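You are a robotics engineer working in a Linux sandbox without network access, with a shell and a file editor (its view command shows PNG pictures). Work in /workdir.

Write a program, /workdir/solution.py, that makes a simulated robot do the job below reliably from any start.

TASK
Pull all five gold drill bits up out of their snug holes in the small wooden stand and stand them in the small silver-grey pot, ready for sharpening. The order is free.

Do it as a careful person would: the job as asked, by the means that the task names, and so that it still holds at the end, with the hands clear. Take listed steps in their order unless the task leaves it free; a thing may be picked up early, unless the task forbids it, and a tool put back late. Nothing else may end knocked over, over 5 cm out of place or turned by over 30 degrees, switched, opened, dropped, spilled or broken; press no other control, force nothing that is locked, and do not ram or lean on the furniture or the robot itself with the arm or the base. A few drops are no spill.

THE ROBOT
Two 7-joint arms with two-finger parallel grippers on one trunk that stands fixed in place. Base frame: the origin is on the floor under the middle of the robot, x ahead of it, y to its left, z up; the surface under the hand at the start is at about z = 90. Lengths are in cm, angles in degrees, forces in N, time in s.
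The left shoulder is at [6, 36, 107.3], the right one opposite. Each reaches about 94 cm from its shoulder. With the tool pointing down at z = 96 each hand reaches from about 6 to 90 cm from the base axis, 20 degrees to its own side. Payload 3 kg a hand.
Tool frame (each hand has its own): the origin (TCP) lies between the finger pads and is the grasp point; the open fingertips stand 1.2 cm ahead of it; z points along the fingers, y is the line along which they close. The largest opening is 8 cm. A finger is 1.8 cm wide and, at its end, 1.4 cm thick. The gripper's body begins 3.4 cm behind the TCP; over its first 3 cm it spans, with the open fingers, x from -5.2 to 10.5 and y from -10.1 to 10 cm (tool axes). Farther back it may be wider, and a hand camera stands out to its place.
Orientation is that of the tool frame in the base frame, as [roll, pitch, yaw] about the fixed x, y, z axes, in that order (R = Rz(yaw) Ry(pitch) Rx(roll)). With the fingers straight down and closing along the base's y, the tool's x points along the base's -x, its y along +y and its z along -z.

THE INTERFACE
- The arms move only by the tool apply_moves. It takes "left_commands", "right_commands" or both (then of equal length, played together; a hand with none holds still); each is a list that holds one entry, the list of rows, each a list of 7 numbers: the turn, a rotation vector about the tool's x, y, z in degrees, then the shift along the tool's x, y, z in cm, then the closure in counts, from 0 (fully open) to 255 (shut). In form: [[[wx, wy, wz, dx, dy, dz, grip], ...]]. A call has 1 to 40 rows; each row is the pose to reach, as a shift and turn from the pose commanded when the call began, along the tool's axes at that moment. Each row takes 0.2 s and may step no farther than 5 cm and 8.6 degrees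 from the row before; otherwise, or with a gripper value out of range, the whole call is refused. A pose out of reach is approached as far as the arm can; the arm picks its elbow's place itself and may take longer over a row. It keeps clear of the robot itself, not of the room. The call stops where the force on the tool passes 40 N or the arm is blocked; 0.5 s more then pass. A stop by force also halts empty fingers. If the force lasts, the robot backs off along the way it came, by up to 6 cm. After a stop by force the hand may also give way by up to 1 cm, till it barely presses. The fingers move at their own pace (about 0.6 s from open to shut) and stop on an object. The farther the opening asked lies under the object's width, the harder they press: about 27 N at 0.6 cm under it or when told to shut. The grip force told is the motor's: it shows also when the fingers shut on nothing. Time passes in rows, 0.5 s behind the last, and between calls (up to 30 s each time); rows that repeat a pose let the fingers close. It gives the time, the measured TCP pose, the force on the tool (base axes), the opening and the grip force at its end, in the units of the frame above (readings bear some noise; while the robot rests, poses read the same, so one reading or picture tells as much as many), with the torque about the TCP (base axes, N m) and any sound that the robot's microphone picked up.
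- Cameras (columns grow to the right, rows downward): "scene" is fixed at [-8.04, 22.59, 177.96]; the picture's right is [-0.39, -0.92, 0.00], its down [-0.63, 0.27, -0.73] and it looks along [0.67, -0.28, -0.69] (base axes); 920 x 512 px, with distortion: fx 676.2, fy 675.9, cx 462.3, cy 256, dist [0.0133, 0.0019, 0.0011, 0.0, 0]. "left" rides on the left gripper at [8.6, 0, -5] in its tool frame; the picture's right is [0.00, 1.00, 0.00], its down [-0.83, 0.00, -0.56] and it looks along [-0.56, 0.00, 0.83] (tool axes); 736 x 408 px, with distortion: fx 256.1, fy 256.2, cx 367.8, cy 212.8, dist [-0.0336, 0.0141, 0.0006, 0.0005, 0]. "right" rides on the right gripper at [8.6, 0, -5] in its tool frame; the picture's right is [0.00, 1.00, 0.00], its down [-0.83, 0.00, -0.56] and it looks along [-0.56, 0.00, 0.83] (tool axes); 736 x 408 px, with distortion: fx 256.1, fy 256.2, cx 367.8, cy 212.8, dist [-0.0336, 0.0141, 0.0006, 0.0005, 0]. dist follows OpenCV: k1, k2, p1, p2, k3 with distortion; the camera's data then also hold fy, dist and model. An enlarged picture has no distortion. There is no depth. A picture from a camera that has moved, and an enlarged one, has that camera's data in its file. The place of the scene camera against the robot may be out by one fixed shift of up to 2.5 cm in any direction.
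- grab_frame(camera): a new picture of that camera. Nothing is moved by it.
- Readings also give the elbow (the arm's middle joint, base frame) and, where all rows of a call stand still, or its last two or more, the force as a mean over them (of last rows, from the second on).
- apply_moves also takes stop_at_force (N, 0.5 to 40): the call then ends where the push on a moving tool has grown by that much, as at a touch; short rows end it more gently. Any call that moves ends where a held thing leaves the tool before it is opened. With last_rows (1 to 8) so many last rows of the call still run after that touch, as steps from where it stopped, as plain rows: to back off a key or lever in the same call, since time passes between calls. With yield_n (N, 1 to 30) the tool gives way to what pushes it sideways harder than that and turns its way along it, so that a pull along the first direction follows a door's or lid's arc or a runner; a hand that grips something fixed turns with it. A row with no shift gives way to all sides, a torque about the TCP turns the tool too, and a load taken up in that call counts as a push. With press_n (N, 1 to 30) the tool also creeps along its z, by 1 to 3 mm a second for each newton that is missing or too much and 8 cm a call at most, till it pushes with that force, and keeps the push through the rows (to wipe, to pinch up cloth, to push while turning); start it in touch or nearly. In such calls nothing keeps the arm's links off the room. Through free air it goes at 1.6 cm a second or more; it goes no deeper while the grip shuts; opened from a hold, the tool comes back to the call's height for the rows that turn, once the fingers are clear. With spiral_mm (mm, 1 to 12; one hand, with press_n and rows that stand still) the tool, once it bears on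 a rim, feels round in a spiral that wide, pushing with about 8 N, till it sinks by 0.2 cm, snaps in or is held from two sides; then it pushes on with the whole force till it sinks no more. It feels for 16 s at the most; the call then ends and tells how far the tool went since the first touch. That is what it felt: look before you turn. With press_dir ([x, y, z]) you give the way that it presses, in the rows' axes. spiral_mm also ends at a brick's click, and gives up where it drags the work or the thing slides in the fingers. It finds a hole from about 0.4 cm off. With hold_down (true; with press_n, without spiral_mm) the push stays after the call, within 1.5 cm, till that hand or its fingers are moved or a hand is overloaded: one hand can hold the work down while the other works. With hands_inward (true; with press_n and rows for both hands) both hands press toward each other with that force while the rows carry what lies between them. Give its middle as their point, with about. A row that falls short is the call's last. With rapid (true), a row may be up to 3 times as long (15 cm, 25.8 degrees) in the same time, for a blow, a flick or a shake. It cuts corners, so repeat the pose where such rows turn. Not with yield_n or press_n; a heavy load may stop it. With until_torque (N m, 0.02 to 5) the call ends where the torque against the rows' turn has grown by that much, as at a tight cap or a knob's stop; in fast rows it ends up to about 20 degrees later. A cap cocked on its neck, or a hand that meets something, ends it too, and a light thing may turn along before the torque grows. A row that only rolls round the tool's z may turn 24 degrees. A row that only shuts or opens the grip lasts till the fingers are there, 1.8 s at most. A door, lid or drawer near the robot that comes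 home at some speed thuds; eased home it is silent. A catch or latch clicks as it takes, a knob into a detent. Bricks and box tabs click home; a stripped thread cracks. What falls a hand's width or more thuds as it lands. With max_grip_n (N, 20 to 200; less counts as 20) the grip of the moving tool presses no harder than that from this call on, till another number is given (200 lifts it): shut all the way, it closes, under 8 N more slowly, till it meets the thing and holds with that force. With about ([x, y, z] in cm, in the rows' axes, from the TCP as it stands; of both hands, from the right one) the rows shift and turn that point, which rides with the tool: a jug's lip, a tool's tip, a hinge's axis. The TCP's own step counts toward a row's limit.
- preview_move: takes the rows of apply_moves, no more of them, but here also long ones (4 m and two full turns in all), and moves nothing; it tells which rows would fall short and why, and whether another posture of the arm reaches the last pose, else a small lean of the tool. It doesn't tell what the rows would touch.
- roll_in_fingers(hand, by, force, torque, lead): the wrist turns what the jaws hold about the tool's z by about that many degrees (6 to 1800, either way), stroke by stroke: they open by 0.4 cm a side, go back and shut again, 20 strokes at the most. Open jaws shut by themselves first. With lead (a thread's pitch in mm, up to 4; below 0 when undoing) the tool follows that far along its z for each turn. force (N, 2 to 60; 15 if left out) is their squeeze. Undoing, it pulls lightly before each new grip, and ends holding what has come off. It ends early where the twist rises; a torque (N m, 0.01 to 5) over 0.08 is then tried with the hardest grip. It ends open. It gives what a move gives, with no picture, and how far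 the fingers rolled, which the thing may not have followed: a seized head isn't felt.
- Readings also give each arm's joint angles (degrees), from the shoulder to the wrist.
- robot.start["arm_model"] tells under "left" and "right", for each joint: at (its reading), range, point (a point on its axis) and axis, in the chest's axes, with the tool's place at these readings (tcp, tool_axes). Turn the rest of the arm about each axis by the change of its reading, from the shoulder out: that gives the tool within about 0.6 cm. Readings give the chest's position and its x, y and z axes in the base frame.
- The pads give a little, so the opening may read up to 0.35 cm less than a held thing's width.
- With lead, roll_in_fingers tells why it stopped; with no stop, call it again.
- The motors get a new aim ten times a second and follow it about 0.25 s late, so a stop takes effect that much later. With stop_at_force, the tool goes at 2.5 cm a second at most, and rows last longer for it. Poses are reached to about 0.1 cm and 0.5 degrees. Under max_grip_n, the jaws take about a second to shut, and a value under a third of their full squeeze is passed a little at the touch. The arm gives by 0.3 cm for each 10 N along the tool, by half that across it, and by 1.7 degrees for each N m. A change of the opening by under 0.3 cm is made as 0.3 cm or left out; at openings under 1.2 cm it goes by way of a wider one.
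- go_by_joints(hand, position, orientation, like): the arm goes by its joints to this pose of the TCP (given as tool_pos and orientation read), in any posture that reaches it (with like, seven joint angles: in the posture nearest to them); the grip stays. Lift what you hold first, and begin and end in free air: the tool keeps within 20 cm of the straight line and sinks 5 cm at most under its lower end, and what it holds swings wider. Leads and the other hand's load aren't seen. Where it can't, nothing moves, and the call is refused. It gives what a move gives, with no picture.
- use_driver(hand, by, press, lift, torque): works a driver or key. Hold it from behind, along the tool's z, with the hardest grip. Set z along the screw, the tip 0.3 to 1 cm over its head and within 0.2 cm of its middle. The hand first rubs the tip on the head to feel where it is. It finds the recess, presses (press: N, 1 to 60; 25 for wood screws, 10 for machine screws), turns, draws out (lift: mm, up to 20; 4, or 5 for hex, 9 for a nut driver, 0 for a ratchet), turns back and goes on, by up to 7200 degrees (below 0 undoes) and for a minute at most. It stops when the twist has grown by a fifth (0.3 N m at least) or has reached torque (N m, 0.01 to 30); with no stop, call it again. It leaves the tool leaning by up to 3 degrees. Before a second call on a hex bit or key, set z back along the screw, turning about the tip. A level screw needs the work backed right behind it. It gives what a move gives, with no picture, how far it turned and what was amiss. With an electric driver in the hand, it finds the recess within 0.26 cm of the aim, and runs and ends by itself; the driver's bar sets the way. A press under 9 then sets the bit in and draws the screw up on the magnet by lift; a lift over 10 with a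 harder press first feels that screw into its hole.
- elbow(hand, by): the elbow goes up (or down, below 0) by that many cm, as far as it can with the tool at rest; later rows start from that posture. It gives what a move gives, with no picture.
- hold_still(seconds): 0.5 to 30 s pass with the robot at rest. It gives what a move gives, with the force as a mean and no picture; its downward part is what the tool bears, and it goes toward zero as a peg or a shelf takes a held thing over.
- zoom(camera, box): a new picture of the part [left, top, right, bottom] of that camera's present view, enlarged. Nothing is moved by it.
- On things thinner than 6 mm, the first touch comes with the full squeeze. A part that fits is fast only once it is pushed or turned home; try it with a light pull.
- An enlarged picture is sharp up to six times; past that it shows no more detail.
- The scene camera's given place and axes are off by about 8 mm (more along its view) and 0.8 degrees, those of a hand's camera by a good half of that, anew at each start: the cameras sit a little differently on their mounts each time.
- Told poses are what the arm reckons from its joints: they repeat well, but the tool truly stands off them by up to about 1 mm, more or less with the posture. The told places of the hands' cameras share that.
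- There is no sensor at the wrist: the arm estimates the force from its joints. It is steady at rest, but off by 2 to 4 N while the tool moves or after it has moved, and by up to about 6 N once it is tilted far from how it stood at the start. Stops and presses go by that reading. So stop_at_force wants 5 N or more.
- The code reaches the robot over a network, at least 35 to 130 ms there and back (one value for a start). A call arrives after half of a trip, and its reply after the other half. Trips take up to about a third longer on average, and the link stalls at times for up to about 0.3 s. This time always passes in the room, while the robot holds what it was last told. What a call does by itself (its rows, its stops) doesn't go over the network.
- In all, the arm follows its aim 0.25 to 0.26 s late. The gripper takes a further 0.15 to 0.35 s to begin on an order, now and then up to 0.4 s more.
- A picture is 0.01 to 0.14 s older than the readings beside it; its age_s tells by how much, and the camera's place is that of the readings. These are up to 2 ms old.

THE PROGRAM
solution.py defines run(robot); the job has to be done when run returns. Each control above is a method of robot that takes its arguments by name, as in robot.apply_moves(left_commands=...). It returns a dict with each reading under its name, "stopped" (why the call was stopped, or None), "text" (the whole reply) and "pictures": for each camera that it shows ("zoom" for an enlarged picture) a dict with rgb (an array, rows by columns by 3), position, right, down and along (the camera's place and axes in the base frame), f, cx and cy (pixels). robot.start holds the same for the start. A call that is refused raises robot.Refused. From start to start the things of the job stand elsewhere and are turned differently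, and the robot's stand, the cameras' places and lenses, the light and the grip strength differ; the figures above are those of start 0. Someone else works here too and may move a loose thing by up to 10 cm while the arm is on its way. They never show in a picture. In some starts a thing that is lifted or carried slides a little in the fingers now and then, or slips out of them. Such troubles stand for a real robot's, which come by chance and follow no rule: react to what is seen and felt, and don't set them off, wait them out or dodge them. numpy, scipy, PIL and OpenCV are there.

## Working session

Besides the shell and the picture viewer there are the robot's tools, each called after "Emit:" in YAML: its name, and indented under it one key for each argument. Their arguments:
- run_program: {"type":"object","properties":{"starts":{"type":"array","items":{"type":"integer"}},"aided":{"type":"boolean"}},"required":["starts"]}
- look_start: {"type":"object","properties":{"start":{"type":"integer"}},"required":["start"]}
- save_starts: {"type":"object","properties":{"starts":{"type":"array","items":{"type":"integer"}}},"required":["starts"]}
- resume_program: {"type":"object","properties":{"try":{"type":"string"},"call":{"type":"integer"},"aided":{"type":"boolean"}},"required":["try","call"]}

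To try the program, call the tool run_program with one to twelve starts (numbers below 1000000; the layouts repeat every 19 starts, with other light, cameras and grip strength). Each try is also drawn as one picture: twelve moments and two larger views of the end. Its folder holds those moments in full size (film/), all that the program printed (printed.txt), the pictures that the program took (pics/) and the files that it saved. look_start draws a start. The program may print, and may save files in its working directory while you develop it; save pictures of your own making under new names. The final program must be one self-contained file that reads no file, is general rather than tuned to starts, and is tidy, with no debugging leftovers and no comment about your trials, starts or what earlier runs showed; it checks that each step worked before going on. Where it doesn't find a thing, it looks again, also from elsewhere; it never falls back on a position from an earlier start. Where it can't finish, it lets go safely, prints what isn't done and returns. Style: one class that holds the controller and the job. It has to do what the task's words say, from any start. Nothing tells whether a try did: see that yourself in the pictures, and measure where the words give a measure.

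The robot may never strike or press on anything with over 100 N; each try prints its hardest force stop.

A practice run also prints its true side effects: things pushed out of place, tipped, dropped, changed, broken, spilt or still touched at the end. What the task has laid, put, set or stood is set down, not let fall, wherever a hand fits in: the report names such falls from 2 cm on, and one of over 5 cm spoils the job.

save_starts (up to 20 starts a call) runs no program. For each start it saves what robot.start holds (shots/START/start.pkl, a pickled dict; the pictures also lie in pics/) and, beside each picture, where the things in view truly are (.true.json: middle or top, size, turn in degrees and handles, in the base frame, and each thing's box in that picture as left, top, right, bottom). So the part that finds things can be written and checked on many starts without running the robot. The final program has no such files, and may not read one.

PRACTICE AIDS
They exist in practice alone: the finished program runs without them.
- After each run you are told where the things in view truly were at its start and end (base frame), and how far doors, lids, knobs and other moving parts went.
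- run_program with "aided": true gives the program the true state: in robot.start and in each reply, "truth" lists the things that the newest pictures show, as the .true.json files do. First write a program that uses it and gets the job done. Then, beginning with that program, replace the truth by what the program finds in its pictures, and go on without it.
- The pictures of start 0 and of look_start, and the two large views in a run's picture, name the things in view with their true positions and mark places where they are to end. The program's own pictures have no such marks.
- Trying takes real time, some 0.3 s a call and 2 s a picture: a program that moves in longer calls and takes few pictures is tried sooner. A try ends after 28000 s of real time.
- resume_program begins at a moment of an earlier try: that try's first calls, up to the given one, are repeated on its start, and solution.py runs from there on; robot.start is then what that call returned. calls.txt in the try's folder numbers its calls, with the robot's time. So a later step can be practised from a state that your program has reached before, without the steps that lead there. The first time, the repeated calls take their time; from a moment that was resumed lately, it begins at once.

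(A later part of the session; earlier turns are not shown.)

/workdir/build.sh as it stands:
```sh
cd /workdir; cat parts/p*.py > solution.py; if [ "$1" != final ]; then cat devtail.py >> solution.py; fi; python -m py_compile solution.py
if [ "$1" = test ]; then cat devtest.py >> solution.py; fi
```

```bash
cd /workdir && cat parts/p3.py
```

```text
    # ---------------------------------------------------------------- moving

    def call(self, control, **arguments):
        """Use one of the robot's controls. Returns why it was stopped, if it was."""
        try:
            reply = getattr(self.robot, control)(**arguments)
        except self.robot.Refused as refusal:
            raise Refusal(f"{control} was refused: {refusal}")
        self.reading.update(reply)
        if self.held:
            self.check_hold(self.held)
        return reply["stopped"]

    def holds(self, bit):
        return -0.38 < self.opening() - bit["diameter"] < 0.25

    def check_hold(self, bit):
        """Notice a bit that has left the fingers, or has slid to their ends, where the pads sink in deeper."""
        foot, tip = bit["in_hand"]
        if not self.holds(bit):
            self.held = None
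            bit.update(where="lost", last_seen=apply(self.tool(), bit["in_hand"]).mean(0))
            raise Slip("a bit slipped out of the fingers")
        if self.opening() < bit["gripped_at"] - 0.07:
            axis = unit(foot - tip)
            bit.update(in_hand=bit["in_hand"] + max(0.6 - tip @ axis, 0) * axis, gripped_at=0)
            self.trace("slid", self.opening())

    def play(self, rows, **options):
        rows = [[*map(float, row), self.grip[self.hand]] for row in rows]
        return self.call("apply_moves", **{self.hand + "_commands": [rows]}, **options)

    def glide(self, goal, pace=1.5, **options):
        """Move the tool along a straight line, by about pace cm a row."""
        step = np.linalg.inv(self.tool()) @ goal
        row = np.r_[Rotation.from_matrix(step[:3, :3]).as_rotvec(degrees=True), step[:3, 3]]
        count = int(np.clip(max(np.linalg.norm(row[:3]) / 4, np.linalg.norm(row[3:]) / pace) + 1, 1, 40))
        return self.play(np.linspace(0 * row, row, count + 1)[1:], **options)

    def set_opening(self, opening):
        self.held = None
        self.grip[self.hand] = int(round(255 * (1 - opening / 8)))
        self.play(np.zeros((3, 6)))

    def opening(self):
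        return self.reading[self.hand + "_width"]

    def find_route(self, goal, margin):
        """Postures that lead to the goal with room to spare, from a lazily checked roadmap of random and earlier ones."""
        start, balls = self.joints(), self.tool_balls()
        ends = np.array([start, goal])
        end_room = np.minimum(self.room(ends, balls), margin)

        def spare(postures):
            wanted = (end_room - 0.3 + 0.12 * cdist(postures * LEVERS, ends * LEVERS)).min(1)
            return self.room(postures, balls) - np.minimum(wanted, margin)

        def free(a, b):
            return spare(np.linspace(a, b, int(np.linalg.norm((a - b) * LEVERS)) + 3)).min() > 0

        if free(start, goal):
            return [goal]
        low, high = self.arms[self.hand]["limits"].T + [[0.2], [-0.2]]
        for count, spread in ((300, 0.3), (40, 0.3), (600, 0.6), (1200, 1.0)):
            nodes = start + np.clip(self.random.uniform(-0.3, 1.3, (count, 1)), 0, 1) * (goal - start)
            nodes += self.random.normal(0, spread, (count, 7)) * self.random.uniform(0.1, 1, (count, 1))
            raised = shifted(self.chain(nodes[::2])[1], self.random.uniform(0, 15, (count // 2, 1)) * UP)
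            nodes[::2] = self.solve(nodes[::2], raised, 6)[0]
            nodes = np.vstack([np.clip(nodes, low, high), *self.trail[-40:]])
            nodes = np.vstack([ends, nodes[(spare(nodes) > 0.2) & (self.chain(nodes)[1][:, 2, 2] < 0.3)]])
            lengths = cdist(nodes * LEVERS, nodes * LEVERS) ** 1.3 + 15
            checked = set()
            for _ in range(max(count, 300)):
                total, before = dijkstra(lengths, indices=1, return_predecessors=True)
                if not np.isfinite(total[0]):
                    break
                path = [0]
                while path[-1] != 1:
                    path.append(before[path[-1]])
                for a, b in zip(path, path[1:]):
                    if (a, b) not in checked and not free(nodes[a], nodes[b]):
                        lengths[a, b] = lengths[b, a] = np.inf
                        break
                    checked.add((a, b))
                else:
                    return self.shorten(nodes[path], free)
        return None

    @staticmethod
    def shorten(path, free):
        route, at = [], 0
        while at < len(path) - 1:
            at = next(k for k in range(len(path) - 1, at, -1) if k == at + 1 or free(path[at], path[k]))
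            route.append(path[at])
        return route

    def swing(self, start, end, splits=3):
        """Go from one posture to another; a move that is refused is made in halves, a very short one in a straight line."""
        goal = self.chain(end)[1][0]
        pose = np.linalg.inv(self.to_bench) @ goal
        try:
            stopped = self.call(
                "go_by_joints", hand=self.hand, position=pose[:3, 3].tolist(), like=np.degrees(end).tolist(),
                orientation=Rotation.from_matrix(pose[:3, :3]).as_euler("xyz", degrees=True).tolist())
        except Refusal:
            self.trace("refused", splits)
            if splits:
                self.swing(start, (start + end) / 2, splits - 1)
                return self.swing((start + end) / 2, end, splits - 1)
            stopped = self.glide(goal, stop_at_force=12)
        if stopped:
            raise Trouble(f"the arm was stopped on its way: {stopped}")

    def travel(self, goal, margin=3.0):
        """Take the arm to a posture, round whatever is in the way, and by feel where the hand has little room."""
        route = self.find_route(goal, margin) or self.find_route(goal, margin / 2)
        if not route:
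            raise Trouble("there is no free way for the arm")
        for start, end in zip([self.joints()] + route, route):
            postures = np.linspace(start, end, int(abs((end - start) * LEVERS).max()) + 2)
            tools = self.chain(postures)[1]
            tight = self.ball_room(tools, self.tool_balls()) < TIGHT
            for slow, run in groupby(range(len(postures) - 1), lambda k: tight[k:k + 2].any()):
                steps = list(run)
                for piece in np.array_split(steps, len(steps) // (6 if slow else 41) + 1):
                    if not slow:
                        self.swing(postures[piece[0]], postures[piece[-1] + 1])
                    elif self.glide(tools[piece[-1] + 1], stop_at_force=12):
                        raise Trouble("the hand touched something on its way")
                    self.trail.append(postures[piece[-1] + 1])

    # ---------------------------------------------------------------- choosing poses

    @staticmethod
    def crowding(room, margin):
        return 3 * np.maximum(1 - room / margin, 0) ** 2 + 25 * np.maximum(margin / 5 - room, 0)

    def hand_cost(self, tops, ends, balls, margin):
        """How close the hand comes to the room and to loose things on the straight way from top to end."""
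        tools = np.stack([ends + share * (tops - ends) for share in (0, 0.1, 0.25, 0.5, 0.75, 1)], 1)
        room = self.ball_room(tools, balls, self.room_map).min(1)
        gap = self.ball_room(tools[:, :3], balls).min(1)
        return self.crowding(room, margin) + 3 * np.clip(0.3 - gap, 0, 2) + 0.4 * np.clip(1.2 - gap, 0, 1)

    def arm_cost(self, seeds, tops, ends, near, margin, rounds):
        """Postures for the tops, and how awkward the arm is on the way from there to the ends."""
        postures, arrived = self.solve(seeds, tops, rounds)
        low, high = self.arms[self.hand]["limits"].T
        moving, room, play = postures, FAR, np.pi
        for share in (0, 1 / 3, 2 / 3, 1):
            if share:
                moving, followed = self.solve(moving, tops + share * (ends - tops), 4)
                arrived &= followed
            room = np.minimum(room, self.arm_room(*self.chain(moving)))
            play = np.minimum(play, np.minimum(moving - low, high - moving).min(1))
        cost = self.crowding(room, margin) + 5 * np.maximum(0.42 - play, 0) + 1000 * ~arrived
        cost += 2 * np.maximum(abs(moving - postures).max(1) - 0.6, 0)
        return postures, cost + 0.012 * np.linalg.norm((postures - near) * LEVERS, axis=1)

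    def choose(self, strokes, choices, jitter, balls, near=None, margin=3.0):
        """The best straight stroke of the tool, with a posture for its top.

        strokes turns rows of free parameters into top poses, end poses and costs of its own;
        the given choices of those are sifted and the best of them are improved by random jitter.
        """
        near = self.joints() if near is None else near
        tops, ends, cost = strokes(choices)
        choices = choices[np.argsort(cost + self.hand_cost(tops, ends, balls, margin))[:max(200, len(choices) // 8)]]
        choices = np.repeat(choices, 2, 0)
        seeds = near + self.random.normal(0, 0.7, (len(choices), 7)) * (np.arange(len(choices)) % 2)[:, None]
        for step in range(9):
            tops, ends, cost = strokes(choices)
            postures, arm = self.arm_cost(seeds, tops, ends, near, margin, 8 if step else 25)
            cost = cost + arm + self.hand_cost(tops, ends, balls, margin)
            best = np.argsort(cost)[:25]
            plan = dict(top=tops[best[0]], end=ends[best[0]], posture=postures[best[0]], cost=cost[best[0]],
                        choice=choices[best[0]])
            if step >= 2 and not 2.5 < plan["cost"] < 40:
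                break
            noise = np.tile(np.r_[0, 0.2, 0.3, 0.5, 0.5, 0.7, 1, 1], len(best))[:, None]
            choices = np.repeat(choices[best], 8, 0) + noise * jitter * self.random.normal(size=(len(noise), len(jitter)))
            seeds = np.repeat(postures[best], 8, 0) + noise * self.random.normal(0, 0.2, (len(noise), 7))
        return plan

    def in_sight(self, tools, points, balls):
        """Which of the points the hand's camera sees from each of the tool poses."""
        view = self.first_views[self.hand]
        cameras = tools @ self.arms[self.hand]["camera"]
        pixels = self.project(view, points, cameras)
        seen = ((pixels > 12) & (pixels < view["size"] - 12)).all(-1)
        eye = self.arms[self.hand]["camera"][:3, 3]
        rays = unit(apply(np.linalg.inv(tools), points) - eye)
        for ball in balls[balls[:, 2] > -3]:
            away = np.linalg.norm(ball[:3] - eye)
            seen &= rays @ (ball[:3] - eye) < np.sqrt(away ** 2 - ball[3] ** 2)
        lines = np.linspace(points + 0 * cameras[:, None, :3, 3], cameras[:, None, :3, 3] + 0 * points, 18)[1:-2]
        return seen & (self.distance(lines, self.room_map).min(0) > 0.2)

    def look_at(self, points, span, unlike=(), side=None, margin=3.0):
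        """Bring the hand's camera to where it sees most of the points, from within a span of distances.

        It looks from above, or from the given side, and otherwise than in the given views.
        """
        camera, balls = self.arms[self.hand]["camera"], self.tool_balls()
        earlier = np.array([self.camera_pose(view) for view in unlike]).reshape(-1, 4, 4)

        def strokes(choices):
            heading, lean, aim, away = choices[:, :1], choices[:, 1:3], choices[:, 3:5], np.clip(choices[:, 5:], *span)
            axes = turn(np.c_[lean, 0 * heading]) @ turn(heading * UP) @ np.diag([-1, 1, -1])
            sight = unit(np.c_[aim, np.ones(len(aim))]) * away @ camera[:3, :3].T + camera[:3, 3]
            tools = pose_of(axes, points.mean(0) - np.einsum("nij,nj->ni", axes, sight))
            cost = 6 * (1 - self.in_sight(tools, points, balls).mean(1)) + 0.5 * np.linalg.norm(lean, axis=1)
            cameras = tools @ camera
            bearing = unit(cameras[:, :3, 3] - points.mean(0))
            cost += 4 * (np.maximum(0.85 - bearing[:, 2], 0) if side is None else np.linalg.norm(bearing - side, axis=1))
            cost += 2.0 * (self.ball_room(tools, balls) < margin)
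            if self.held:
                foot, tip = self.held["in_hand"]
                cost += 1.5 * np.arccos(np.clip(axes[:, 2] @ unit(tip - foot), -1, 1))
            for pose in earlier:
                turned = Rotation.from_matrix(cameras[:, :3, :3] @ pose[:3, :3].T).magnitude()
                parallax = np.linalg.norm(bearing - unit(pose[:3, 3] - points.mean(0)), axis=1)
                cost += 1.5 * np.maximum(1 - turned / 0.9, 0) + 2.5 * np.maximum(1 - parallax / 0.45, 0)
            return tools, tools, cost

        choices = self.random.uniform([-np.pi, -0.8, -0.8, -0.5, -0.45, span[0]],
                                      [np.pi, 0.8, 0.8, 0.5, 0.25, span[1]], (1500, 6))
        plan = self.choose(strokes, choices, np.array([0.2, 0.1, 0.1, 0.08, 0.08, 2]), balls, margin=margin)
        self.trace("look", plan["cost"], plan["top"][:3, 3])
        if plan["cost"] > 25:
            raise Trouble("the camera can't be brought to a view of the place")
        self.travel(plan["posture"], margin)
        return self.snap()
```

```bash
cd /workdir && sed -n 1,300p parts/p4.py
```

```text
    # ---------------------------------------------------------------- surveying

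    def bits_in(self, *places):
        return [bit for bit in self.bits if bit["where"] in places]

    def leaning(self):
        return [bit for bit in self.bits_in("pot") if unit(bit["ends"][1] - bit["ends"][0])[2] < 0.99]

    @staticmethod
    def seat_of(post):
        """Foot and tip of a bit that stands in that post."""
        return np.array([0, POSTS[post], PLANK[5]]) + np.outer([0, bit_length(BORES[post])], UP)

    def sight_stand(self):
        """Find the stand roughly, turning the hands on the spot if the first pictures don't show it."""
        if self.spot_stand(self.first_views.values()):
            return
        for roll in (-1.2, 1.2, -2.4, 2.4):
            for self.hand in HANDS:
                home = self.tool()
                self.glide(home @ pose_of(turn(roll * UP), -4 * UP), stop_at_force=8)
                views = [self.snap(), self.snap("scene")]
                self.glide(home)
                if self.spot_stand(views):
                    return
        raise Trouble("the stand is not to be seen")

    def measure_stand(self, views=()):
        """Fit the bench frame and the camera's mount to close views of the stand from several sides."""
        views = list(views)
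        for _ in range(7):
            self.map_robot()
            views.append(self.look_at(STAND_MARKS, (17, 27), views))
            agreeing = self.refit_stand(views)
            self.trace("stand", self.bench_place, self.mounts[self.hand], agreeing)
            if sum(count >= 45 for count in agreeing) >= 4 and (abs(self.mounts[self.hand]) < 4 * MOUNT_SLACK).all():
                self.map_robot()
                return views
        raise Trouble("the stand could not be measured")

    def filled_posts(self):
        """The posts over which gold shows, seen twice from across the row."""
        views = [self.look_at(STAND_MARKS, (20, 30), side=np.array([-0.6, y, 0.78])) for y in (-0.2, 0.2)]
        scores = np.mean([self.post_scores(view) for view in views], 0)
        self.trace("posts", scores)
        return [post for post in range(len(POSTS)) if scores[post] > 0.5]

    def survey(self):
        """Tie the bench frame to the stand, pick the working arm, and find the bits and the pot."""
        self.sight_stand()
        self.hand = min(HANDS, key=lambda hand: np.linalg.norm(self.shoulder(hand)[:2]))
        self.map_robot()
        self.set_opening(3.0)
        views = []
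        while not (views and self.spot_stand(views[-1:], within=10)):
            if len(views) == 3:
                raise Trouble("the stand is not to be seen from near")
            views.append(self.look_at(STAND_MARKS, (26, 36), views, margin=5.0))
        views = self.measure_stand(views[-1:])
        scores = np.max([self.post_scores(view) for view in views], 0) + np.mean([self.post_scores(view) for view in views], 0)
        self.trace("posts", scores)
        self.bits = [dict(diameter=BORES[post], length=bit_length(BORES[post]), post=post, where="stand", ends=self.seat_of(post),
                          tries=0, failed_holds=[]) for post in sorted(np.argsort(-scores)[:BIT_COUNT])[::-1]]
        self.park_other_arm()
        self.find_pot(views)

    def park_other_arm(self):
        """Draw the resting arm back, if it hangs near the stretch of bench that the working arm needs."""
        worker, shoulder = self.hand, self.shoulder(self.hand)

        def nearness(tools):
            return np.min([rod_distance(tools[..., :3, 3], shoulder + 15 * UP, np.array([x, y, 125]))
                           for x, y in ((0, 0), (-30, 15), (-30, -12))], 0)

        def strokes(choices):
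            reach, height = np.clip(choices[:, 1:2], 25, 50), np.clip(choices[:, 2:3], 15, 30)
            outward = turn(choices[:, :1] * UP) @ self.to_bench[:3, :3]
            tools = pose_of(turn(choices[:, 3:] * UP) @ np.diag([-1, 1, -1]),
                            self.shoulder(self.hand) + reach * outward[:, :, 0] + height * UP)
            return tools, tools, 0.15 * np.maximum(45 - nearness(tools), 0) + 9 * np.maximum(abs(choices[:, 0]) - 1.1, 0)

        self.trace("idle", nearness(self.tool(self.other_hand())))
        if nearness(self.tool(self.other_hand())) < 32:
            self.hand = self.other_hand()
            self.map_robot()
            choices = self.random.uniform([-1.1, 25, 15, -np.pi], [1.1, 50, 30, np.pi], (1500, 4))
            plan = self.choose(strokes, choices, np.array([0.1, 3, 3, 0.2]), self.tool_balls(), margin=6.0)
            self.trace("park", plan["cost"], plan["choice"], nearness(plan["top"]))
            if plan["cost"] < HOPELESS:
                with suppress(Trouble):
                    self.travel(plan["posture"], 6.0)
            self.hand = worker
        self.map_robot()

    def search(self, guesses, guesses_in, confirm, origin):
        """Look closely at the best guesses, and while there are none over more of the bench, from the origin outward.

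        guesses_in gives (score, points) pairs for a view; confirm looks at such points and tells if the thing is there.
        """
        unseen = np.mgrid[-50:17:4, -28:41:4, origin[2]:origin[2] + 0.5].reshape(3, -1).T
        unseen = unseen[np.min([self.distance(unseen * [1, 1, 0] + z * UP, self.room_map) for z in (97, 108, 125)], 0) > 1.5]
        tried = []
        for _ in range(16):
            guesses = [(score, points) for score, points in guesses
                       if all(np.linalg.norm(points.mean(0) - place) > 3 for place in tried)]
            try:
                if guesses:
                    points = max(guesses, key=lambda guess: guess[0])[1]
                    tried.append(points.mean(0))
                    if confirm(points):
                        return True
                elif len(unseen):
                    away = np.linalg.norm(unseen - unseen[np.linalg.norm(unseen - origin, axis=1).argmin()], axis=1)
                    patch, unseen = unseen[away < 15], unseen[away > 5]
                    view = self.look_at(patch, (22, 36))
                    guesses = guesses_in(view)
                    near = np.linalg.norm(unseen - self.camera_pose(view)[:3, 3], axis=1) < 48
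                    unseen = unseen[~(near & view["sees"](unseen))]
            except Slip:
                raise
            except Trouble as trouble:
                self.recover(trouble)
        return False

    def set_pot(self, middle):
        for bit in self.bits_in("pot"):
            bit["ends"] = bit["ends"] + np.r_[middle - self.pot, 0]
        self.pot = middle
        self.map_things()

    def find_pot(self, views):
        """Find the pot, in these views or in new ones, and measure its place in two close views."""
        def guesses_in(view):
            return [(score, self.rim(middle)) for score, middle in self.pot_guesses(view)
                    if score > 0.45 and self.distance(np.r_[middle, 97][None], self.room_map)[0] > 1.5]

        def confirm(rim):
            view = self.look_at(rim, (22, 32))
            middle = self.pot_in(view, rim.mean(0)[:2])
            if middle is None:
                return False
            other = self.look_at(self.rim(middle), (18, 26), [view])
            middle = self.fit_pot([view, other], middle)[0]
            matches = [self.rim_match(one, middle)[1] for one in (view, other)]
            self.trace("confirm", middle, matches)
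            found = sum(matches) > (1.2 if known and np.linalg.norm(middle - self.pot) < 0.8 else 1.65)
            if found:
                self.set_pot(middle)
            return found

        known = self.pot is not None
        guesses = [guess for view in (*views, self.snap("scene")) for guess in guesses_in(view)]
        guesses += [(0.65, self.rim(self.pot))] if known else []
        if not self.search(guesses, guesses_in, confirm, np.r_[self.pot if known else (-20, 0), RIM_HEIGHT]):
            raise Trouble("the pot is not to be seen")

    def pot_stayed(self, view):
        """Check the pot's place against a view; if it is not there, find it anew."""
        middle = self.pot_in(view, self.pot)
        if middle is not None and np.linalg.norm(middle - self.pot) < 0.8:
            return True
        self.find_pot([view])
        return False

    def inspect_pot(self):
        """See from several sides where the pot is and how the bits stand in it. Returns the bits that do not show."""
        views, missing = [], self.bits_in("pot")
        for _ in range(4):
            if not missing:
                break
            marks = self.rim(self.pot) + np.outer(np.arange(12) % 2, 3 * UP)
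            views.append(self.look_at(marks, (15, 23), views))
            if not self.pot_stayed(views[-1]):
                views = []
            elif len(views) > 1:
                self.set_pot(self.fit_pot(views, self.pot)[0])
                missing = self.fit_potted(views)
                self.map_things()
        return missing

    def find_bit(self, bit):
        """See where a bit has got to: back into its hole, onto the bench, or into the pot."""
        def guesses_in(view):
            sighted[:] = [(score, streak, view) for score, streak in self.streak_guesses(view, bit)
                          if score > 0.08 + 0.004 * np.linalg.norm(streak.mean(0)[:2] - place[:2])]
            return [guess[:2] for guess in sighted]

        def confirm(rough):
            closer = self.look_at(rough, (17, 25))
            guesses = [(streak, closer) for _, streak in self.streak_guesses(closer, bit) if cdist(streak, rough).min() < 9]
            guesses += [(streak, view) for score, streak, view in sighted if streak is rough and score > 0.25]
            for streak, view in guesses[:1] + guesses[1:][-1:]:
                views = [view]
                rays = self.camera_pose(view)[:3, 3] - streak
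                marks = np.vstack([streak + height * rays / rays[:, 2:] for height in (0, 0, 4, 8)])
                for _ in range(2):
                    views.append(self.look_at(marks, (16, 24), views))
                ends, match = self.fit_loose(views, bit, streak)
                if match > 0.52:
                    bit.update(where="bench", ends=ends)
                    return True
            return False

        sighted, place = [], bit["last_seen"]
        off_pot = np.linalg.norm(place[:2] - self.pot)
        entered = off_pot < MOUTH_RADIUS and place[2] < RIM_HEIGHT + bit["length"] / 2
        bit["ends"] = None
        self.map_things()
        if np.linalg.norm((place - self.seat_of(bit["post"])[0])[:2]) < 2 and bit["post"] in self.filled_posts():
            bit.update(where="stand", ends=self.seat_of(bit["post"]))
        elif not (entered and self.is_in_pot(bit)
                  or self.search([], guesses_in, confirm, np.r_[place[:2], BENCH_TOP + 1])
                  or off_pot < 5 and self.is_in_pot(bit)):
            bit["tries"] += 3
            raise Trouble("a dropped bit is not to be seen")
        self.map_things()

    def is_in_pot(self, bit):
        bit.update(where="pot", ends=np.r_[self.pot, POT_FLOOR] + np.outer([0, bit["length"]], UP))
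        if self.inspect_pot():
            bit.update(where="lost", ends=None)
        return bit["where"] == "pot"

    # ---------------------------------------------------------------- planning for a bit

    @staticmethod
    def tools_for(in_hand, feet, axes, rolls):
        """Tool poses that put a bit, with foot and tip at in_hand in the tool frame, on those feet and along those axes."""
        sides = np.stack([np.cos(rolls), np.sin(rolls), 0 * rolls], 1)
        return rod_frame(feet, axes, sides) @ np.linalg.inv(rod_frame(in_hand[0], unit(in_hand[1] - in_hand[0]), [0, 1, 0]))

    @staticmethod
    def holds_for(bit):
        """Ways to hold the bit, near its tip and plainest first: (cost, foot and tip in the tool frame)."""
        def hold(slant, depth):
            return np.outer([depth - bit["length"], depth], [np.sin(slant), 0, -np.cos(slant)])

        if bit["where"] == "stand":
            return [(0.8 * abs(slant) + 1.0 * bool(slant), hold(slant, min(0.9, bit["length"] - 9.7)))
                    for slant in np.radians([0, 25, -25, 45, -45, 65, 85])]
        tilt = np.arccos(unit(bit["ends"][1] - bit["ends"][0])[2])
        ways = [(0, 0, 1.3), (1, 0, 2.6), (3, 0.25, 1.5), (3, -0.25, 1.5), (3, 0, 4.2)]
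        ways += [(8, 0, bit["length"] - rest) for rest in (5.8, 3.5, 1.2)]
        return [(cost, hold(sign * (tilt - less), depth) + [0, 0, (1.2 - bit["diameter"] / 2 + 0.9 * abs(less)) * np.sin(tilt)])
                for cost, less, depth in ways for sign in (1, -1) if depth * np.cos(tilt - less) < 2.8]

    def plan_grasp(self, bit, in_hand, near=None):
        """The hand's way straight down to the bit; a bit on the bench is planned for with the last stretch left out."""
        loose, balls = bit["where"] == "bench", self.hand_balls(bit["diameter"] + 1.3)
        foot, tip = bit["ends"] + LAST_STRETCH * UP * loose

        def strokes(choices):
            ends = self.tools_for(in_hand, foot, unit(tip - foot), choices[:, 0])
            cost = 0.3 * abs(ends[:, 1, 1]) + 50 * (ends[:, 2, 2] > 0.1)
            if loose:
                cost += 40 * np.maximum(0.7 - self.ball_room(ends, balls), 0)
                cost += 200 * np.maximum(abs(ends[:, 2, 1]) - 0.04, 0) * (tip[2] < BENCH_TOP + 4)
            return shifted(ends, 7.5 * UP), ends, cost

        self.map_things(without=[bit])
        plan = self.choose(strokes, self.random.uniform(-np.pi, np.pi, (300, 1)), np.array([0.15]), balls, near)
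        self.map_things()
        return plan

    def plan_standing(self, bit, in_hand, near=None, blocked=()):
        """How to stand a bit, held as given, in the pot: upright by the wall and right down, if the room allows.

        The free parameters are the foot's place, the lean, the hand's roll and how far short of the floor it stops.
        """
        radius, length, others = bit["diameter"] / 2, bit["length"], self.bits_in("pot")
        entry = max([RIM_HEIGHT] + [other["ends"][:, 2].max() for other in others]) + 2.5
        on_rim = sum(abs(place[2] - RIM_HEIGHT) < 0.9 for place in blocked)
        balls = self.hand_balls(bit["diameter"] + 0.7)

        def within(offsets, limit):
            return offsets * np.minimum(1, limit / np.linalg.norm(offsets, axis=1, keepdims=True).clip(1e-6))

        def strokes(choices):
            foot = within(choices[:, :2], FLOOR_RADIUS - radius - 0.25)
            lean = choices[:, 2:4] * (np.linalg.norm(choices[:, 2:4], axis=1, keepdims=True) > 0.7)
            mouth = within(foot + lean, MOUTH_RADIUS - radius - 0.35 - 0.7 * min(on_rim, 2))
            axes = unit(np.c_[mouth - foot, np.full(len(foot), RIM_HEIGHT - POT_FLOOR)])
            feet, short = np.c_[self.pot + foot, np.full(len(foot), POT_FLOOR)], np.clip(choices[:, 5], 0, MOST_SHORT - 0.4)
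            seated = self.tools_for(in_hand, feet, axes, choices[:, 4])
            tops, ends = shifted(seated, axes * (entry - POT_FLOOR) / axes[:, 2:]), shifted(seated, axes * short[:, None])
            line = feet[:, None] + (short[:, None] + np.linspace(0, length + 2, 40))[..., None] * axes[:, None]
            cost = 1.2 * lean.any(1) + 0.1 * np.linalg.norm(lean, axis=1) + 0.4 * (short > 0) + 0.8 * short + 4 * (short > 1.6)
            cost += 0.6 * (FLOOR_RADIUS - radius - 0.25 - np.linalg.norm(foot, axis=1))
            offsets = apply(ends, balls[:, :3]) - np.r_[self.pot, RIM_HEIGHT]
            gap = self.overshoot(np.stack([np.linalg.norm(offsets[..., :2], axis=-1) - RIM_RADIUS, offsets[..., 2]], -1))
            cost += 15 * np.maximum(0.3 - (gap - balls[:, 3]).min(1), 0)
            for other in others:
                gap = rod_distance(line, *other["ends"]).min(1) - radius - other["diameter"] / 2
                cost += 6 * np.maximum(0.45 - gap, 0)
                top = apply(np.linalg.inv(ends), np.linspace(other["ends"].mean(0), other["ends"][1], 12))
                gap = self.overshoot(abs(top + 1.2 * UP) - [0.95, radius + 1.9, 2.4]).min(1) - other["diameter"] / 2
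                cost += 2 * np.clip(0.45 - gap, 0, 1)
                apart = np.arctan2(*foot.T) - np.arctan2(*(other["ends"][0, :2] - self.pot))
                cost += 0.5 * (1 - np.cos(BIT_COUNT * apart)) / len(others) * (len(others) < BIT_COUNT - 1)
            reach = feet[:, None] + np.linspace(8, length + entry - POT_FLOOR, 14)[:, None] * axes[:, None]
```

```bash
cd /workdir && sed -n 301,601p parts/p4.py; cat devtail.py devtest.py
```

```text
            cost += self.crowding(self.distance(reach, self.room_map).min(1) - radius, 1.5)
            for place in blocked:
                cost += 2 * np.maximum(1.2 - np.linalg.norm(line - place, axis=-1).min(1), 0)
            return tops, ends, cost

        choices = self.random.uniform([-2, -2, -4, -4, -np.pi, -4], [2, 2, 4, 4, np.pi, 4], (2400, 6))
        choices[::2, 2:4] = 0
        choices[:1600, 5] = -0.5
        return self.choose(strokes, choices, np.array([0.3, 0.3, 0.4, 0.4, 0.15, 0.4]), balls, near)

    def plan_transfer(self, bit):
        """A way to hold the bit that suits both its place and the pot, with the stroke that takes it, if there is one."""
        least, best, lying = np.inf, None, bit["where"] == "bench"
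        for cost, in_hand in self.holds_for(bit):
            if least < 3.0 + cost:
                break
            grasp = self.plan_grasp(bit, in_hand)
            cost += 6 * sum(np.linalg.norm(in_hand - failed) < 0.5 for failed in bit["failed_holds"])
            if grasp["cost"] > (CRAMPED if lying else HOPELESS) or least < 1.0 + cost + grasp["cost"]:
                continue
            standing = self.plan_standing(bit, in_hand, grasp["posture"])
            if standing["cost"] < HOPELESS:
                again = self.plan_grasp(bit, in_hand, standing["posture"])
                grasp = again if again["cost"] < grasp["cost"] + 3 else grasp
            elif not lying:
                continue
            self.trace("plan", in_hand[0], grasp["cost"], standing["cost"], standing["choice"])
            cost += grasp["cost"] + min(standing["cost"], REGRIP if lying else np.inf)
            if cost < least:
                least, best = cost, (in_hand, grasp)
        return best

    def plan_push(self, bit, stretch):
        """A stroke down beside a cramped bit from where the shut fingers can push it that far toward free room.

        The free parameters are the place along the bit, the heading of the push, and the hand's roll and lean.
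        """
        (foot, tip), balls = bit["ends"], self.hand_balls(0)
        line = np.linspace(foot, tip, 6) * [1, 1, 0] + BENCH_TOP * UP

        def strokes(choices):
            ways = turn(choices[:, 1:2] * UP)[:, :, 0]
            axes = turn(np.c_[choices[:, 3:], 0 * ways[:, 0]]) @ turn(choices[:, 2:3] * UP) @ np.diag([-1, 1, -1])
            starts = line[0] + np.clip(choices[:, :1], 0.08, 0.92) * (line[-1] - line[0]) - 3 * ways
            ends = pose_of(axes, starts - 1.2 * axes[:, :, 2])
            lowest = (apply(ends, balls[:12, :3])[..., 2] - balls[:12, 3]).min(1, keepdims=True)
            ends = shifted(ends, (BENCH_TOP + LAST_STRETCH - lowest) * UP)
            cost = 4 * abs(ways @ unit(tip - foot)) + 2 * np.linalg.norm(choices[:, 3:], axis=1)
            cost += 30 * np.maximum(2 - rod_distance(starts, line[0], line[-1] + 1e-3), 0)
            for share in np.linspace(0, 1, 5):
                cost += 20 * np.maximum(0.8 - self.ball_room(shifted(ends, share * stretch * ways), balls), 0)
                moved = line + (1 + share * (stretch - 2.5)) * ways[:, None]
                cost += 4 * np.maximum(1.1 - self.distance(moved + 2 * UP).min(1), 0)
            return shifted(ends, 7.5 * UP), ends, cost + np.maximum(10 - self.distance(moved + 10 * UP), 0).mean(1)

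        choices = self.random.uniform([0, -np.pi, -np.pi, -0.6, -0.6], [1, np.pi, np.pi, 0.6, 0.6], (4000, 5))
        self.map_things(without=[bit])
        plan = self.choose(strokes, choices, np.array([0.1, 0.15, 0.2, 0.1, 0.1]), balls)
        self.map_things()
        return plan, stretch * turn(plan["choice"][1] * UP)[:, 0]

    # ---------------------------------------------------------------- the steps of the job

    def descend(self, plan, to_bench):
        """Go down a planned stroke, and if asked on to the bench by feel. Returns whether the hand got there."""
        end = shifted(plan["end"], -(LAST_STRETCH + 0.2) * UP * to_bench)
        self.travel(plan["posture"])
        if not self.glide(plan["end"], stop_at_force=10) and to_bench:
            self.glide(end, 0.2, stop_at_force=7)
        return np.linalg.norm((self.tool() - end)[:3, 3]) < 0.8

    def push_clear(self, bit):
        """Push a bit along the bench, away from whatever keeps the hand from taking it."""
        plan, push = self.plan_push(bit, 8.0)
        self.trace("push", plan["cost"], plan["choice"], push)
        if plan["cost"] > HOPELESS:
            return
        self.set_opening(0)
        if self.descend(plan, True):
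            self.glide(shifted(self.tool(), 0.2 * UP))
            self.glide(shifted(self.tool(), push), 0.4, stop_at_force=10)
            self.glide(shifted(self.tool(), 0.5 * UP - 0.1 * push))
        bit.update(where="lost", last_seen=bit["ends"].mean(0) + 0.7 * push)
        self.glide(shifted(self.tool(), 3 * UP), stop_at_force=10)

    def take(self, bit):
        """Grip the bit near its tip and lift it straight up."""
        lying, transfer = bit["where"] == "bench", self.plan_transfer(bit)
        if not transfer:
            if lying:
                self.push_clear(bit)
            raise Trouble("the hand found no room to take a bit to the pot")
        in_hand, plan = transfer
        self.set_opening(bit["diameter"] + 1.3)
        arrived = self.descend(plan, lying)
        if arrived:
            self.set_opening(0)
        self.trace("grip", arrived, self.opening(), self.reading[self.hand + "_force"], self.tool()[:3, 3])
        if not (arrived and self.holds(bit)):
            self.set_opening(bit["diameter"] + 1.3)
            self.glide(plan["top"])
            if lying:
                bit["failed_holds"].append(in_hand)
            else:
                self.measure_stand()
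            bit.update(where="lost", last_seen=bit["ends"].mean(0))
            raise Trouble("the fingers did not get the bit")
        if lying:
            in_hand = apply(np.linalg.inv(self.tool()), bit["ends"]) * [1, 0, 1]
        bit.update(where="hand", taken_from=bit["where"], in_hand=in_hand, ends=None, gripped_at=self.opening())
        self.held = bit
        self.map_things()
        if self.glide(plan["top"], 0.8):
            self.let_go(plan["top"])
            raise Trouble("the bit did not come up")

    def height_in_pot(self, bit):
        return apply(self.tool(), bit["in_hand"])[0, 2] - POT_FLOOR

    def lower(self, bit, top, end, wary):
        """Lower the bit into the pot till it touches, if wary stage by stage; back off if the pot is not in its place."""
        up = unit((top - end)[:3, 3])
        safe = top
        for height in (3.8, 2.5, 1.2, 0) if wary else (0,):
            goal = shifted(end, height * up)
            touched = self.glide(goal, 0.5, stop_at_force=7)
            view = self.snap()
            if self.shows_rim(view, self.pot):
                middle = self.pot_in(view, self.pot)
                if middle is None or np.linalg.norm(middle - self.pot) > 0.9:
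                    self.trace("pushed", self.height_in_pot(bit))
                    self.glide(safe, 0.7)
                    return
            self.trace("down", bool(touched), self.height_in_pot(bit), self.reading[self.hand + "_force"])
            if touched:
                return
            safe = goal

    def let_go(self, top):
        """Open the fingers a little and draw them off along the bit."""
        bit, ends = self.held, apply(self.tool(), self.held["in_hand"])
        bit.update(where="lost", last_seen=ends.mean(0))
        if np.linalg.norm(ends[0, :2] - self.pot) < MOUTH_RADIUS and ends[0, 2] < RIM_HEIGHT:
            bit.update(where="pot", ends=ends - (ends[0, 2] - POT_FLOOR) * UP)
        self.set_opening(bit["diameter"] + 0.7)
        self.glide(top, 0.8)
        self.map_things()

    def stand_in_pot(self, bit):
        """Carry the held bit over the pot, lower it in and let go, trying other spots while it catches on something."""
        blocked = []
        for _ in range(8):
            plan = self.plan_standing(bit, bit["in_hand"], blocked=blocked)
            self.trace("standing", plan["cost"], plan["choice"])
            if plan["cost"] > (HOPELESS if bit["taken_from"] == "stand" else REGRIP):
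                break
            camera = dict(camera=self.hand, pose=np.linalg.inv(self.to_bench) @ plan["top"] @ self.arms[self.hand]["camera"],
                          sees=lambda points: self.in_sight(plan["top"][None], points, self.tool_balls())[0])
            if self.shows_rim(camera, self.pot):
                self.travel(plan["posture"])
                view = self.snap()
            else:
                view = self.look_at(self.rim(self.pot), (16, 28))
            before = self.pot
            if not self.pot_stayed(view) and np.linalg.norm(self.pot - before) > 0.5:
                self.inspect_pot()
                continue
            self.travel(plan["posture"])
            self.glide(plan["top"])
            self.lower(bit, plan["top"], plan["end"], wary=bool(blocked or self.leaning()))
            planned = apply(plan["end"], bit["in_hand"])[0, 2] - POT_FLOOR
            if self.height_in_pot(bit) < min(max(planned + 0.6, 1.7 + len(blocked)), MOST_SHORT):
                return self.let_go(plan["top"])
            blocked.append(apply(self.tool(), bit["in_hand"])[0])
            self.glide(plan["top"], 0.7)
            self.inspect_pot()
        self.put_down(bit)
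        raise Trouble("a bit could not be stood in the pot")

    def put_down(self, bit):
        """Free the hand of a bit so that it can be taken anew: in its hole if the hold allows, else on the bench."""
        plan = self.plan_grasp(dict(bit, ends=self.seat_of(bit["post"]) + 4.2 * UP), bit["in_hand"])
        if plan["cost"] < HOPELESS and np.linalg.norm(bit["in_hand"][0]) > 7:
            self.put_back(bit, plan)
        else:
            self.lay_aside(bit)

    def lay_aside(self, bit):
        """Lay a bit that is held crosswise on a clear part of the bench."""
        def strokes(choices):
            axes = turn(choices[:, 2:3] * UP)[:, :, 0]
            middles = np.c_[choices[:, :2], np.full(len(choices), BENCH_TOP + bit["diameter"] / 2 + LAST_STRETCH)]
            ends = self.tools_for(bit["in_hand"], middles - axes * bit["length"] / 2, axes, choices[:, 2] + choices[:, 3])
            around = middles[:, None] + np.vstack([r * circle(16) + 2 * UP for r in (0, 4, 8, 12)])
            cost = 20 * np.maximum(3 - self.distance(around), 0).mean(1) + 50 * (ends[:, 2, 2] > -0.9)
            at_tip = shifted(ends, axes * np.linalg.norm(bit["in_hand"][1]))
            cost += 2 * np.maximum(4 - self.ball_room(at_tip, self.hand_balls(2)[12:]), 0)
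            return shifted(ends, 7.5 * UP), ends, cost + 5 * np.maximum(-40 - choices[:, 0], 0)

        choices = self.random.uniform([-40, -20, -np.pi, -np.pi], [10, 35, np.pi, np.pi], (2000, 4))
        plan = self.choose(strokes, choices, np.array([2, 2, 0.2, 0]), self.tool_balls())
        self.trace("aside", plan["cost"], plan["choice"])
        if plan["cost"] > HOPELESS:
            raise Trouble("the hand finds no room to lay a bit down")
        self.descend(plan, True)
        self.let_go(plan["top"])

    def put_back(self, bit, plan):
        """Return the held bit to its hole, feeling for the bore."""
        self.travel(plan["posture"])
        self.glide(plan["end"], stop_at_force=7)
        self.play(np.zeros((3, 6)), press_n=6, spiral_mm=5, press_dir=(-self.tool()[2, :3]).tolist())
        self.trace("back", self.tool()[:3, 3] - plan["end"][:3, 3])
        if self.tool()[2, 3] < plan["end"][2, 3] - 0.4:
            self.glide(shifted(self.tool(), (PLANK[5] - POT_FLOOR - self.height_in_pot(bit)) * UP), 0.5, stop_at_force=7)
        self.let_go(shifted(self.tool(), 7 * UP))

    def recover(self, trouble):
        """Get the hand clear after a step that went wrong."""
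        print("Trouble:", trouble)
        balls, here = self.tool_balls(), self.tool()
        goals = shifted(here, 3 * unit(np.vstack([UP, -here[:3, 2], circle(8) + UP])))
        with suppress(Trouble):
            self.glide(goals[self.ball_room(goals, balls).argmax()], 0.8)

    def give_up(self):
        """Get rid of a held bit: back into its hole, else straight down onto what is under it."""
        for _ in range(2):
            with suppress(Trouble):
                if self.held:
                    self.put_down(self.held)
        with suppress(Trouble):
            if self.held:
                here = self.tool()
                self.glide(shifted(here, (BENCH_TOP - POT_FLOOR - self.height_in_pot(self.held)) * UP), 1.0, stop_at_force=7)
                self.let_go(here)

    def advance(self, bit):
        """Take a bit from wherever it is into the pot, and check that it shows there."""
        if bit["where"] == "lost":
            self.find_bit(bit)
        if bit["where"] in ("stand", "bench"):
            self.take(bit)
        if bit["where"] == "hand":
            self.stand_in_pot(bit)
            if self.inspect_pot():
                bit.update(where="lost", last_seen=np.r_[self.pot, RIM_HEIGHT])

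    def to_do(self):
        """The bits that are still to be moved, in order; one that stays on the bench waits till the stand is empty."""
        bits = self.bits_in("hand") + self.bits_in("lost", "bench") + self.bits_in("stand")
        return sorted((bit for bit in bits if bit["tries"] < MOST_TRIES), key=lambda bit: bit["where"] == "bench" and bit["tries"] > 5)

    def move_bits(self):
        while self.to_do():
            bit = self.to_do()[0]
            bit["tries"] += 1
            try:
                self.advance(bit)
            except Trouble as trouble:
                self.recover(trouble)
            if bit["tries"] >= MOST_TRIES:
                self.give_up()

    def check_result(self):
        """Look at the stand and the pot once more, and put what is amiss back on the list."""
        filled = self.filled_posts()
        for bit in self.bits:
            if bit["post"] in filled:
                bit.update(where="stand", ends=self.seat_of(bit["post"]))
        self.map_things()
        if not self.pot_stayed(self.look_at(self.rim(self.pot), (32, 42), margin=6.0)):
            for bit in self.inspect_pot():
                bit.update(where="lost", last_seen=np.r_[self.pot, RIM_HEIGHT])
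            raise Trouble("the pot was not where it had been")

    def report(self):
        if not self.bits:
            print("Not done: the stand with the bits was not found, and nothing was moved.")
        for bit in self.bits_in("stand", "hand", "bench", "lost"):
            place = "was not found again" if bit["where"] == "lost" else f"is left where it is ({bit['where']})"
            print(f"Not done: the {10 * bit['diameter']:.0f} mm bit {place}.")
        if len(self.bits_in("pot")) == BIT_COUNT:
            print("Done: all five bits stand in the pot.")

    def run(self):
        for _ in range(4):
            try:
                if self.pot is None:
                    self.survey()
                self.move_bits()
                self.check_result()
                if not self.to_do():
                    break
            except Trouble as trouble:
                self.recover(trouble)
        self.report()


def run(robot):
    BitMover(robot).run()


import pickle as _pk, time as _tm, traceback as _tb
class _Proxy:
    def __init__(s, r): s.r = r; s.start = r.start; s.Refused = r.Refused; s.log = [("start", {}, r.start)]
    def __getattr__(s, n):
        def f(**k):
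            try: o = getattr(s.r, n)(**k)
            except s.r.Refused as e:
                s.log.append((n, k, str(e))); raise
            s.log.append((n, k, o))
            if o.get("stopped") and "stop_at_force" not in k: print(len(s.log) - 1, "STOP", n, o["stopped"], file=_F)
            return o
        return f
def _fmt(x):
    try: return x if isinstance(x, str) else np.round(np.asarray(x, float), 2)
    except Exception: return str(x)
def run(robot):
    global _F
    _F = open("trace.txt", "w"); p = _Proxy(robot); np.set_printoptions(precision=2, suppress=True, linewidth=200)
    BitMover.trace = lambda s, *a: print(len(p.log) - 1, "%.0f" % s.reading["time"], *map(_fmt, a), file=_F, flush=True)
    b = BitMover(p)
    try: b.run()
    except Exception:
        t = _tb.format_exc(); print(t, file=_F); print("CRASH", " | ".join(l.strip() for l in t.splitlines()[-4:])[-300:])
    finally:
        print("t=%.0f cpu=%.0f calls=%d" % (b.reading["time"], _tm.process_time(), len(p.log)))
        _pk.dump(dict(log=p.log, to_bench=b.to_bench, mounts=b.mounts, hand=b.hand), open("log.pkl", "wb")); _F.close()

_take = BitMover.take
def _take_drop(s, bit):
    first = "dropped" not in bit and bit["where"] == "stand"
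    _take(s, bit)
    if first and bit["post"] in _DROPS:
        bit["dropped"] = True
        rng = np.random.default_rng(int(abs(s.bench_place[:2]).sum() * 10) + bit["post"] + _SEED)
        plan = s.plan_standing(bit, bit["in_hand"]); route = s.find_route(plan["posture"], 3.0)
        qs = np.vstack([np.linspace(a, b, 10) for a, b in zip([s.joints()] + route, route)])
        s.travel(qs[int(len(qs) * rng.uniform(0.15, 0.85))])
        s.trace("FORCED DROP at", s.tool()[:3, 3])
        s.robot.apply_moves(**{s.hand + "_commands": [[[0, 0, 0, 0, 0, 0, 190]] * 4 + [[0, 0, 0, 0, 0, 0, 255]] * 4]})
        s.play(np.zeros((3, 6)))
BitMover.take = _take_drop
_DROPS, _SEED = (3, 1), 0
_take2 = BitMover.take
def _take_move(s, bit):
    _take2(s, bit)
    if bit["post"] in _MOVES and "moved" not in bit:
        bit["moved"] = True
        rng = np.random.default_rng(int(abs(s.bench_place[:2]).sum() * 10) + bit["post"] + _SEED)
        while True:
            a = rng.uniform(0, 6.28); p = s.pot + rng.uniform(1.5, 10) * np.array([np.cos(a), np.sin(a)])
            if s.distance(np.array([[*p, 97], [*p, 104.]]), s.room_map).min() > 4.5: break
        s.trace("FORCED MOVE", s.pot, p); s.set_pot(p)
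BitMover.take = _take_move
_MOVES = (4, 1)
_DROPS, _SEED = (2,), 5
_MOVES = ()
_pt = BitMover.plan_transfer
def _pt2(s, bit):
    if _PUSH and bit["where"] == "bench" and "pushed" not in bit:
        bit["pushed"] = True; return None
    return _pt(s, bit)
BitMover.plan_transfer = _pt2
_PUSH = True
```

```bash
cd /workdir && sed -i 's/^_PUSH = True/_PUSH = False/' devtest.py && sh build.sh test && tail -3 solution.py
```

```text
    return _pt(s, bit)
BitMover.plan_transfer = _pt2
_PUSH = False
```

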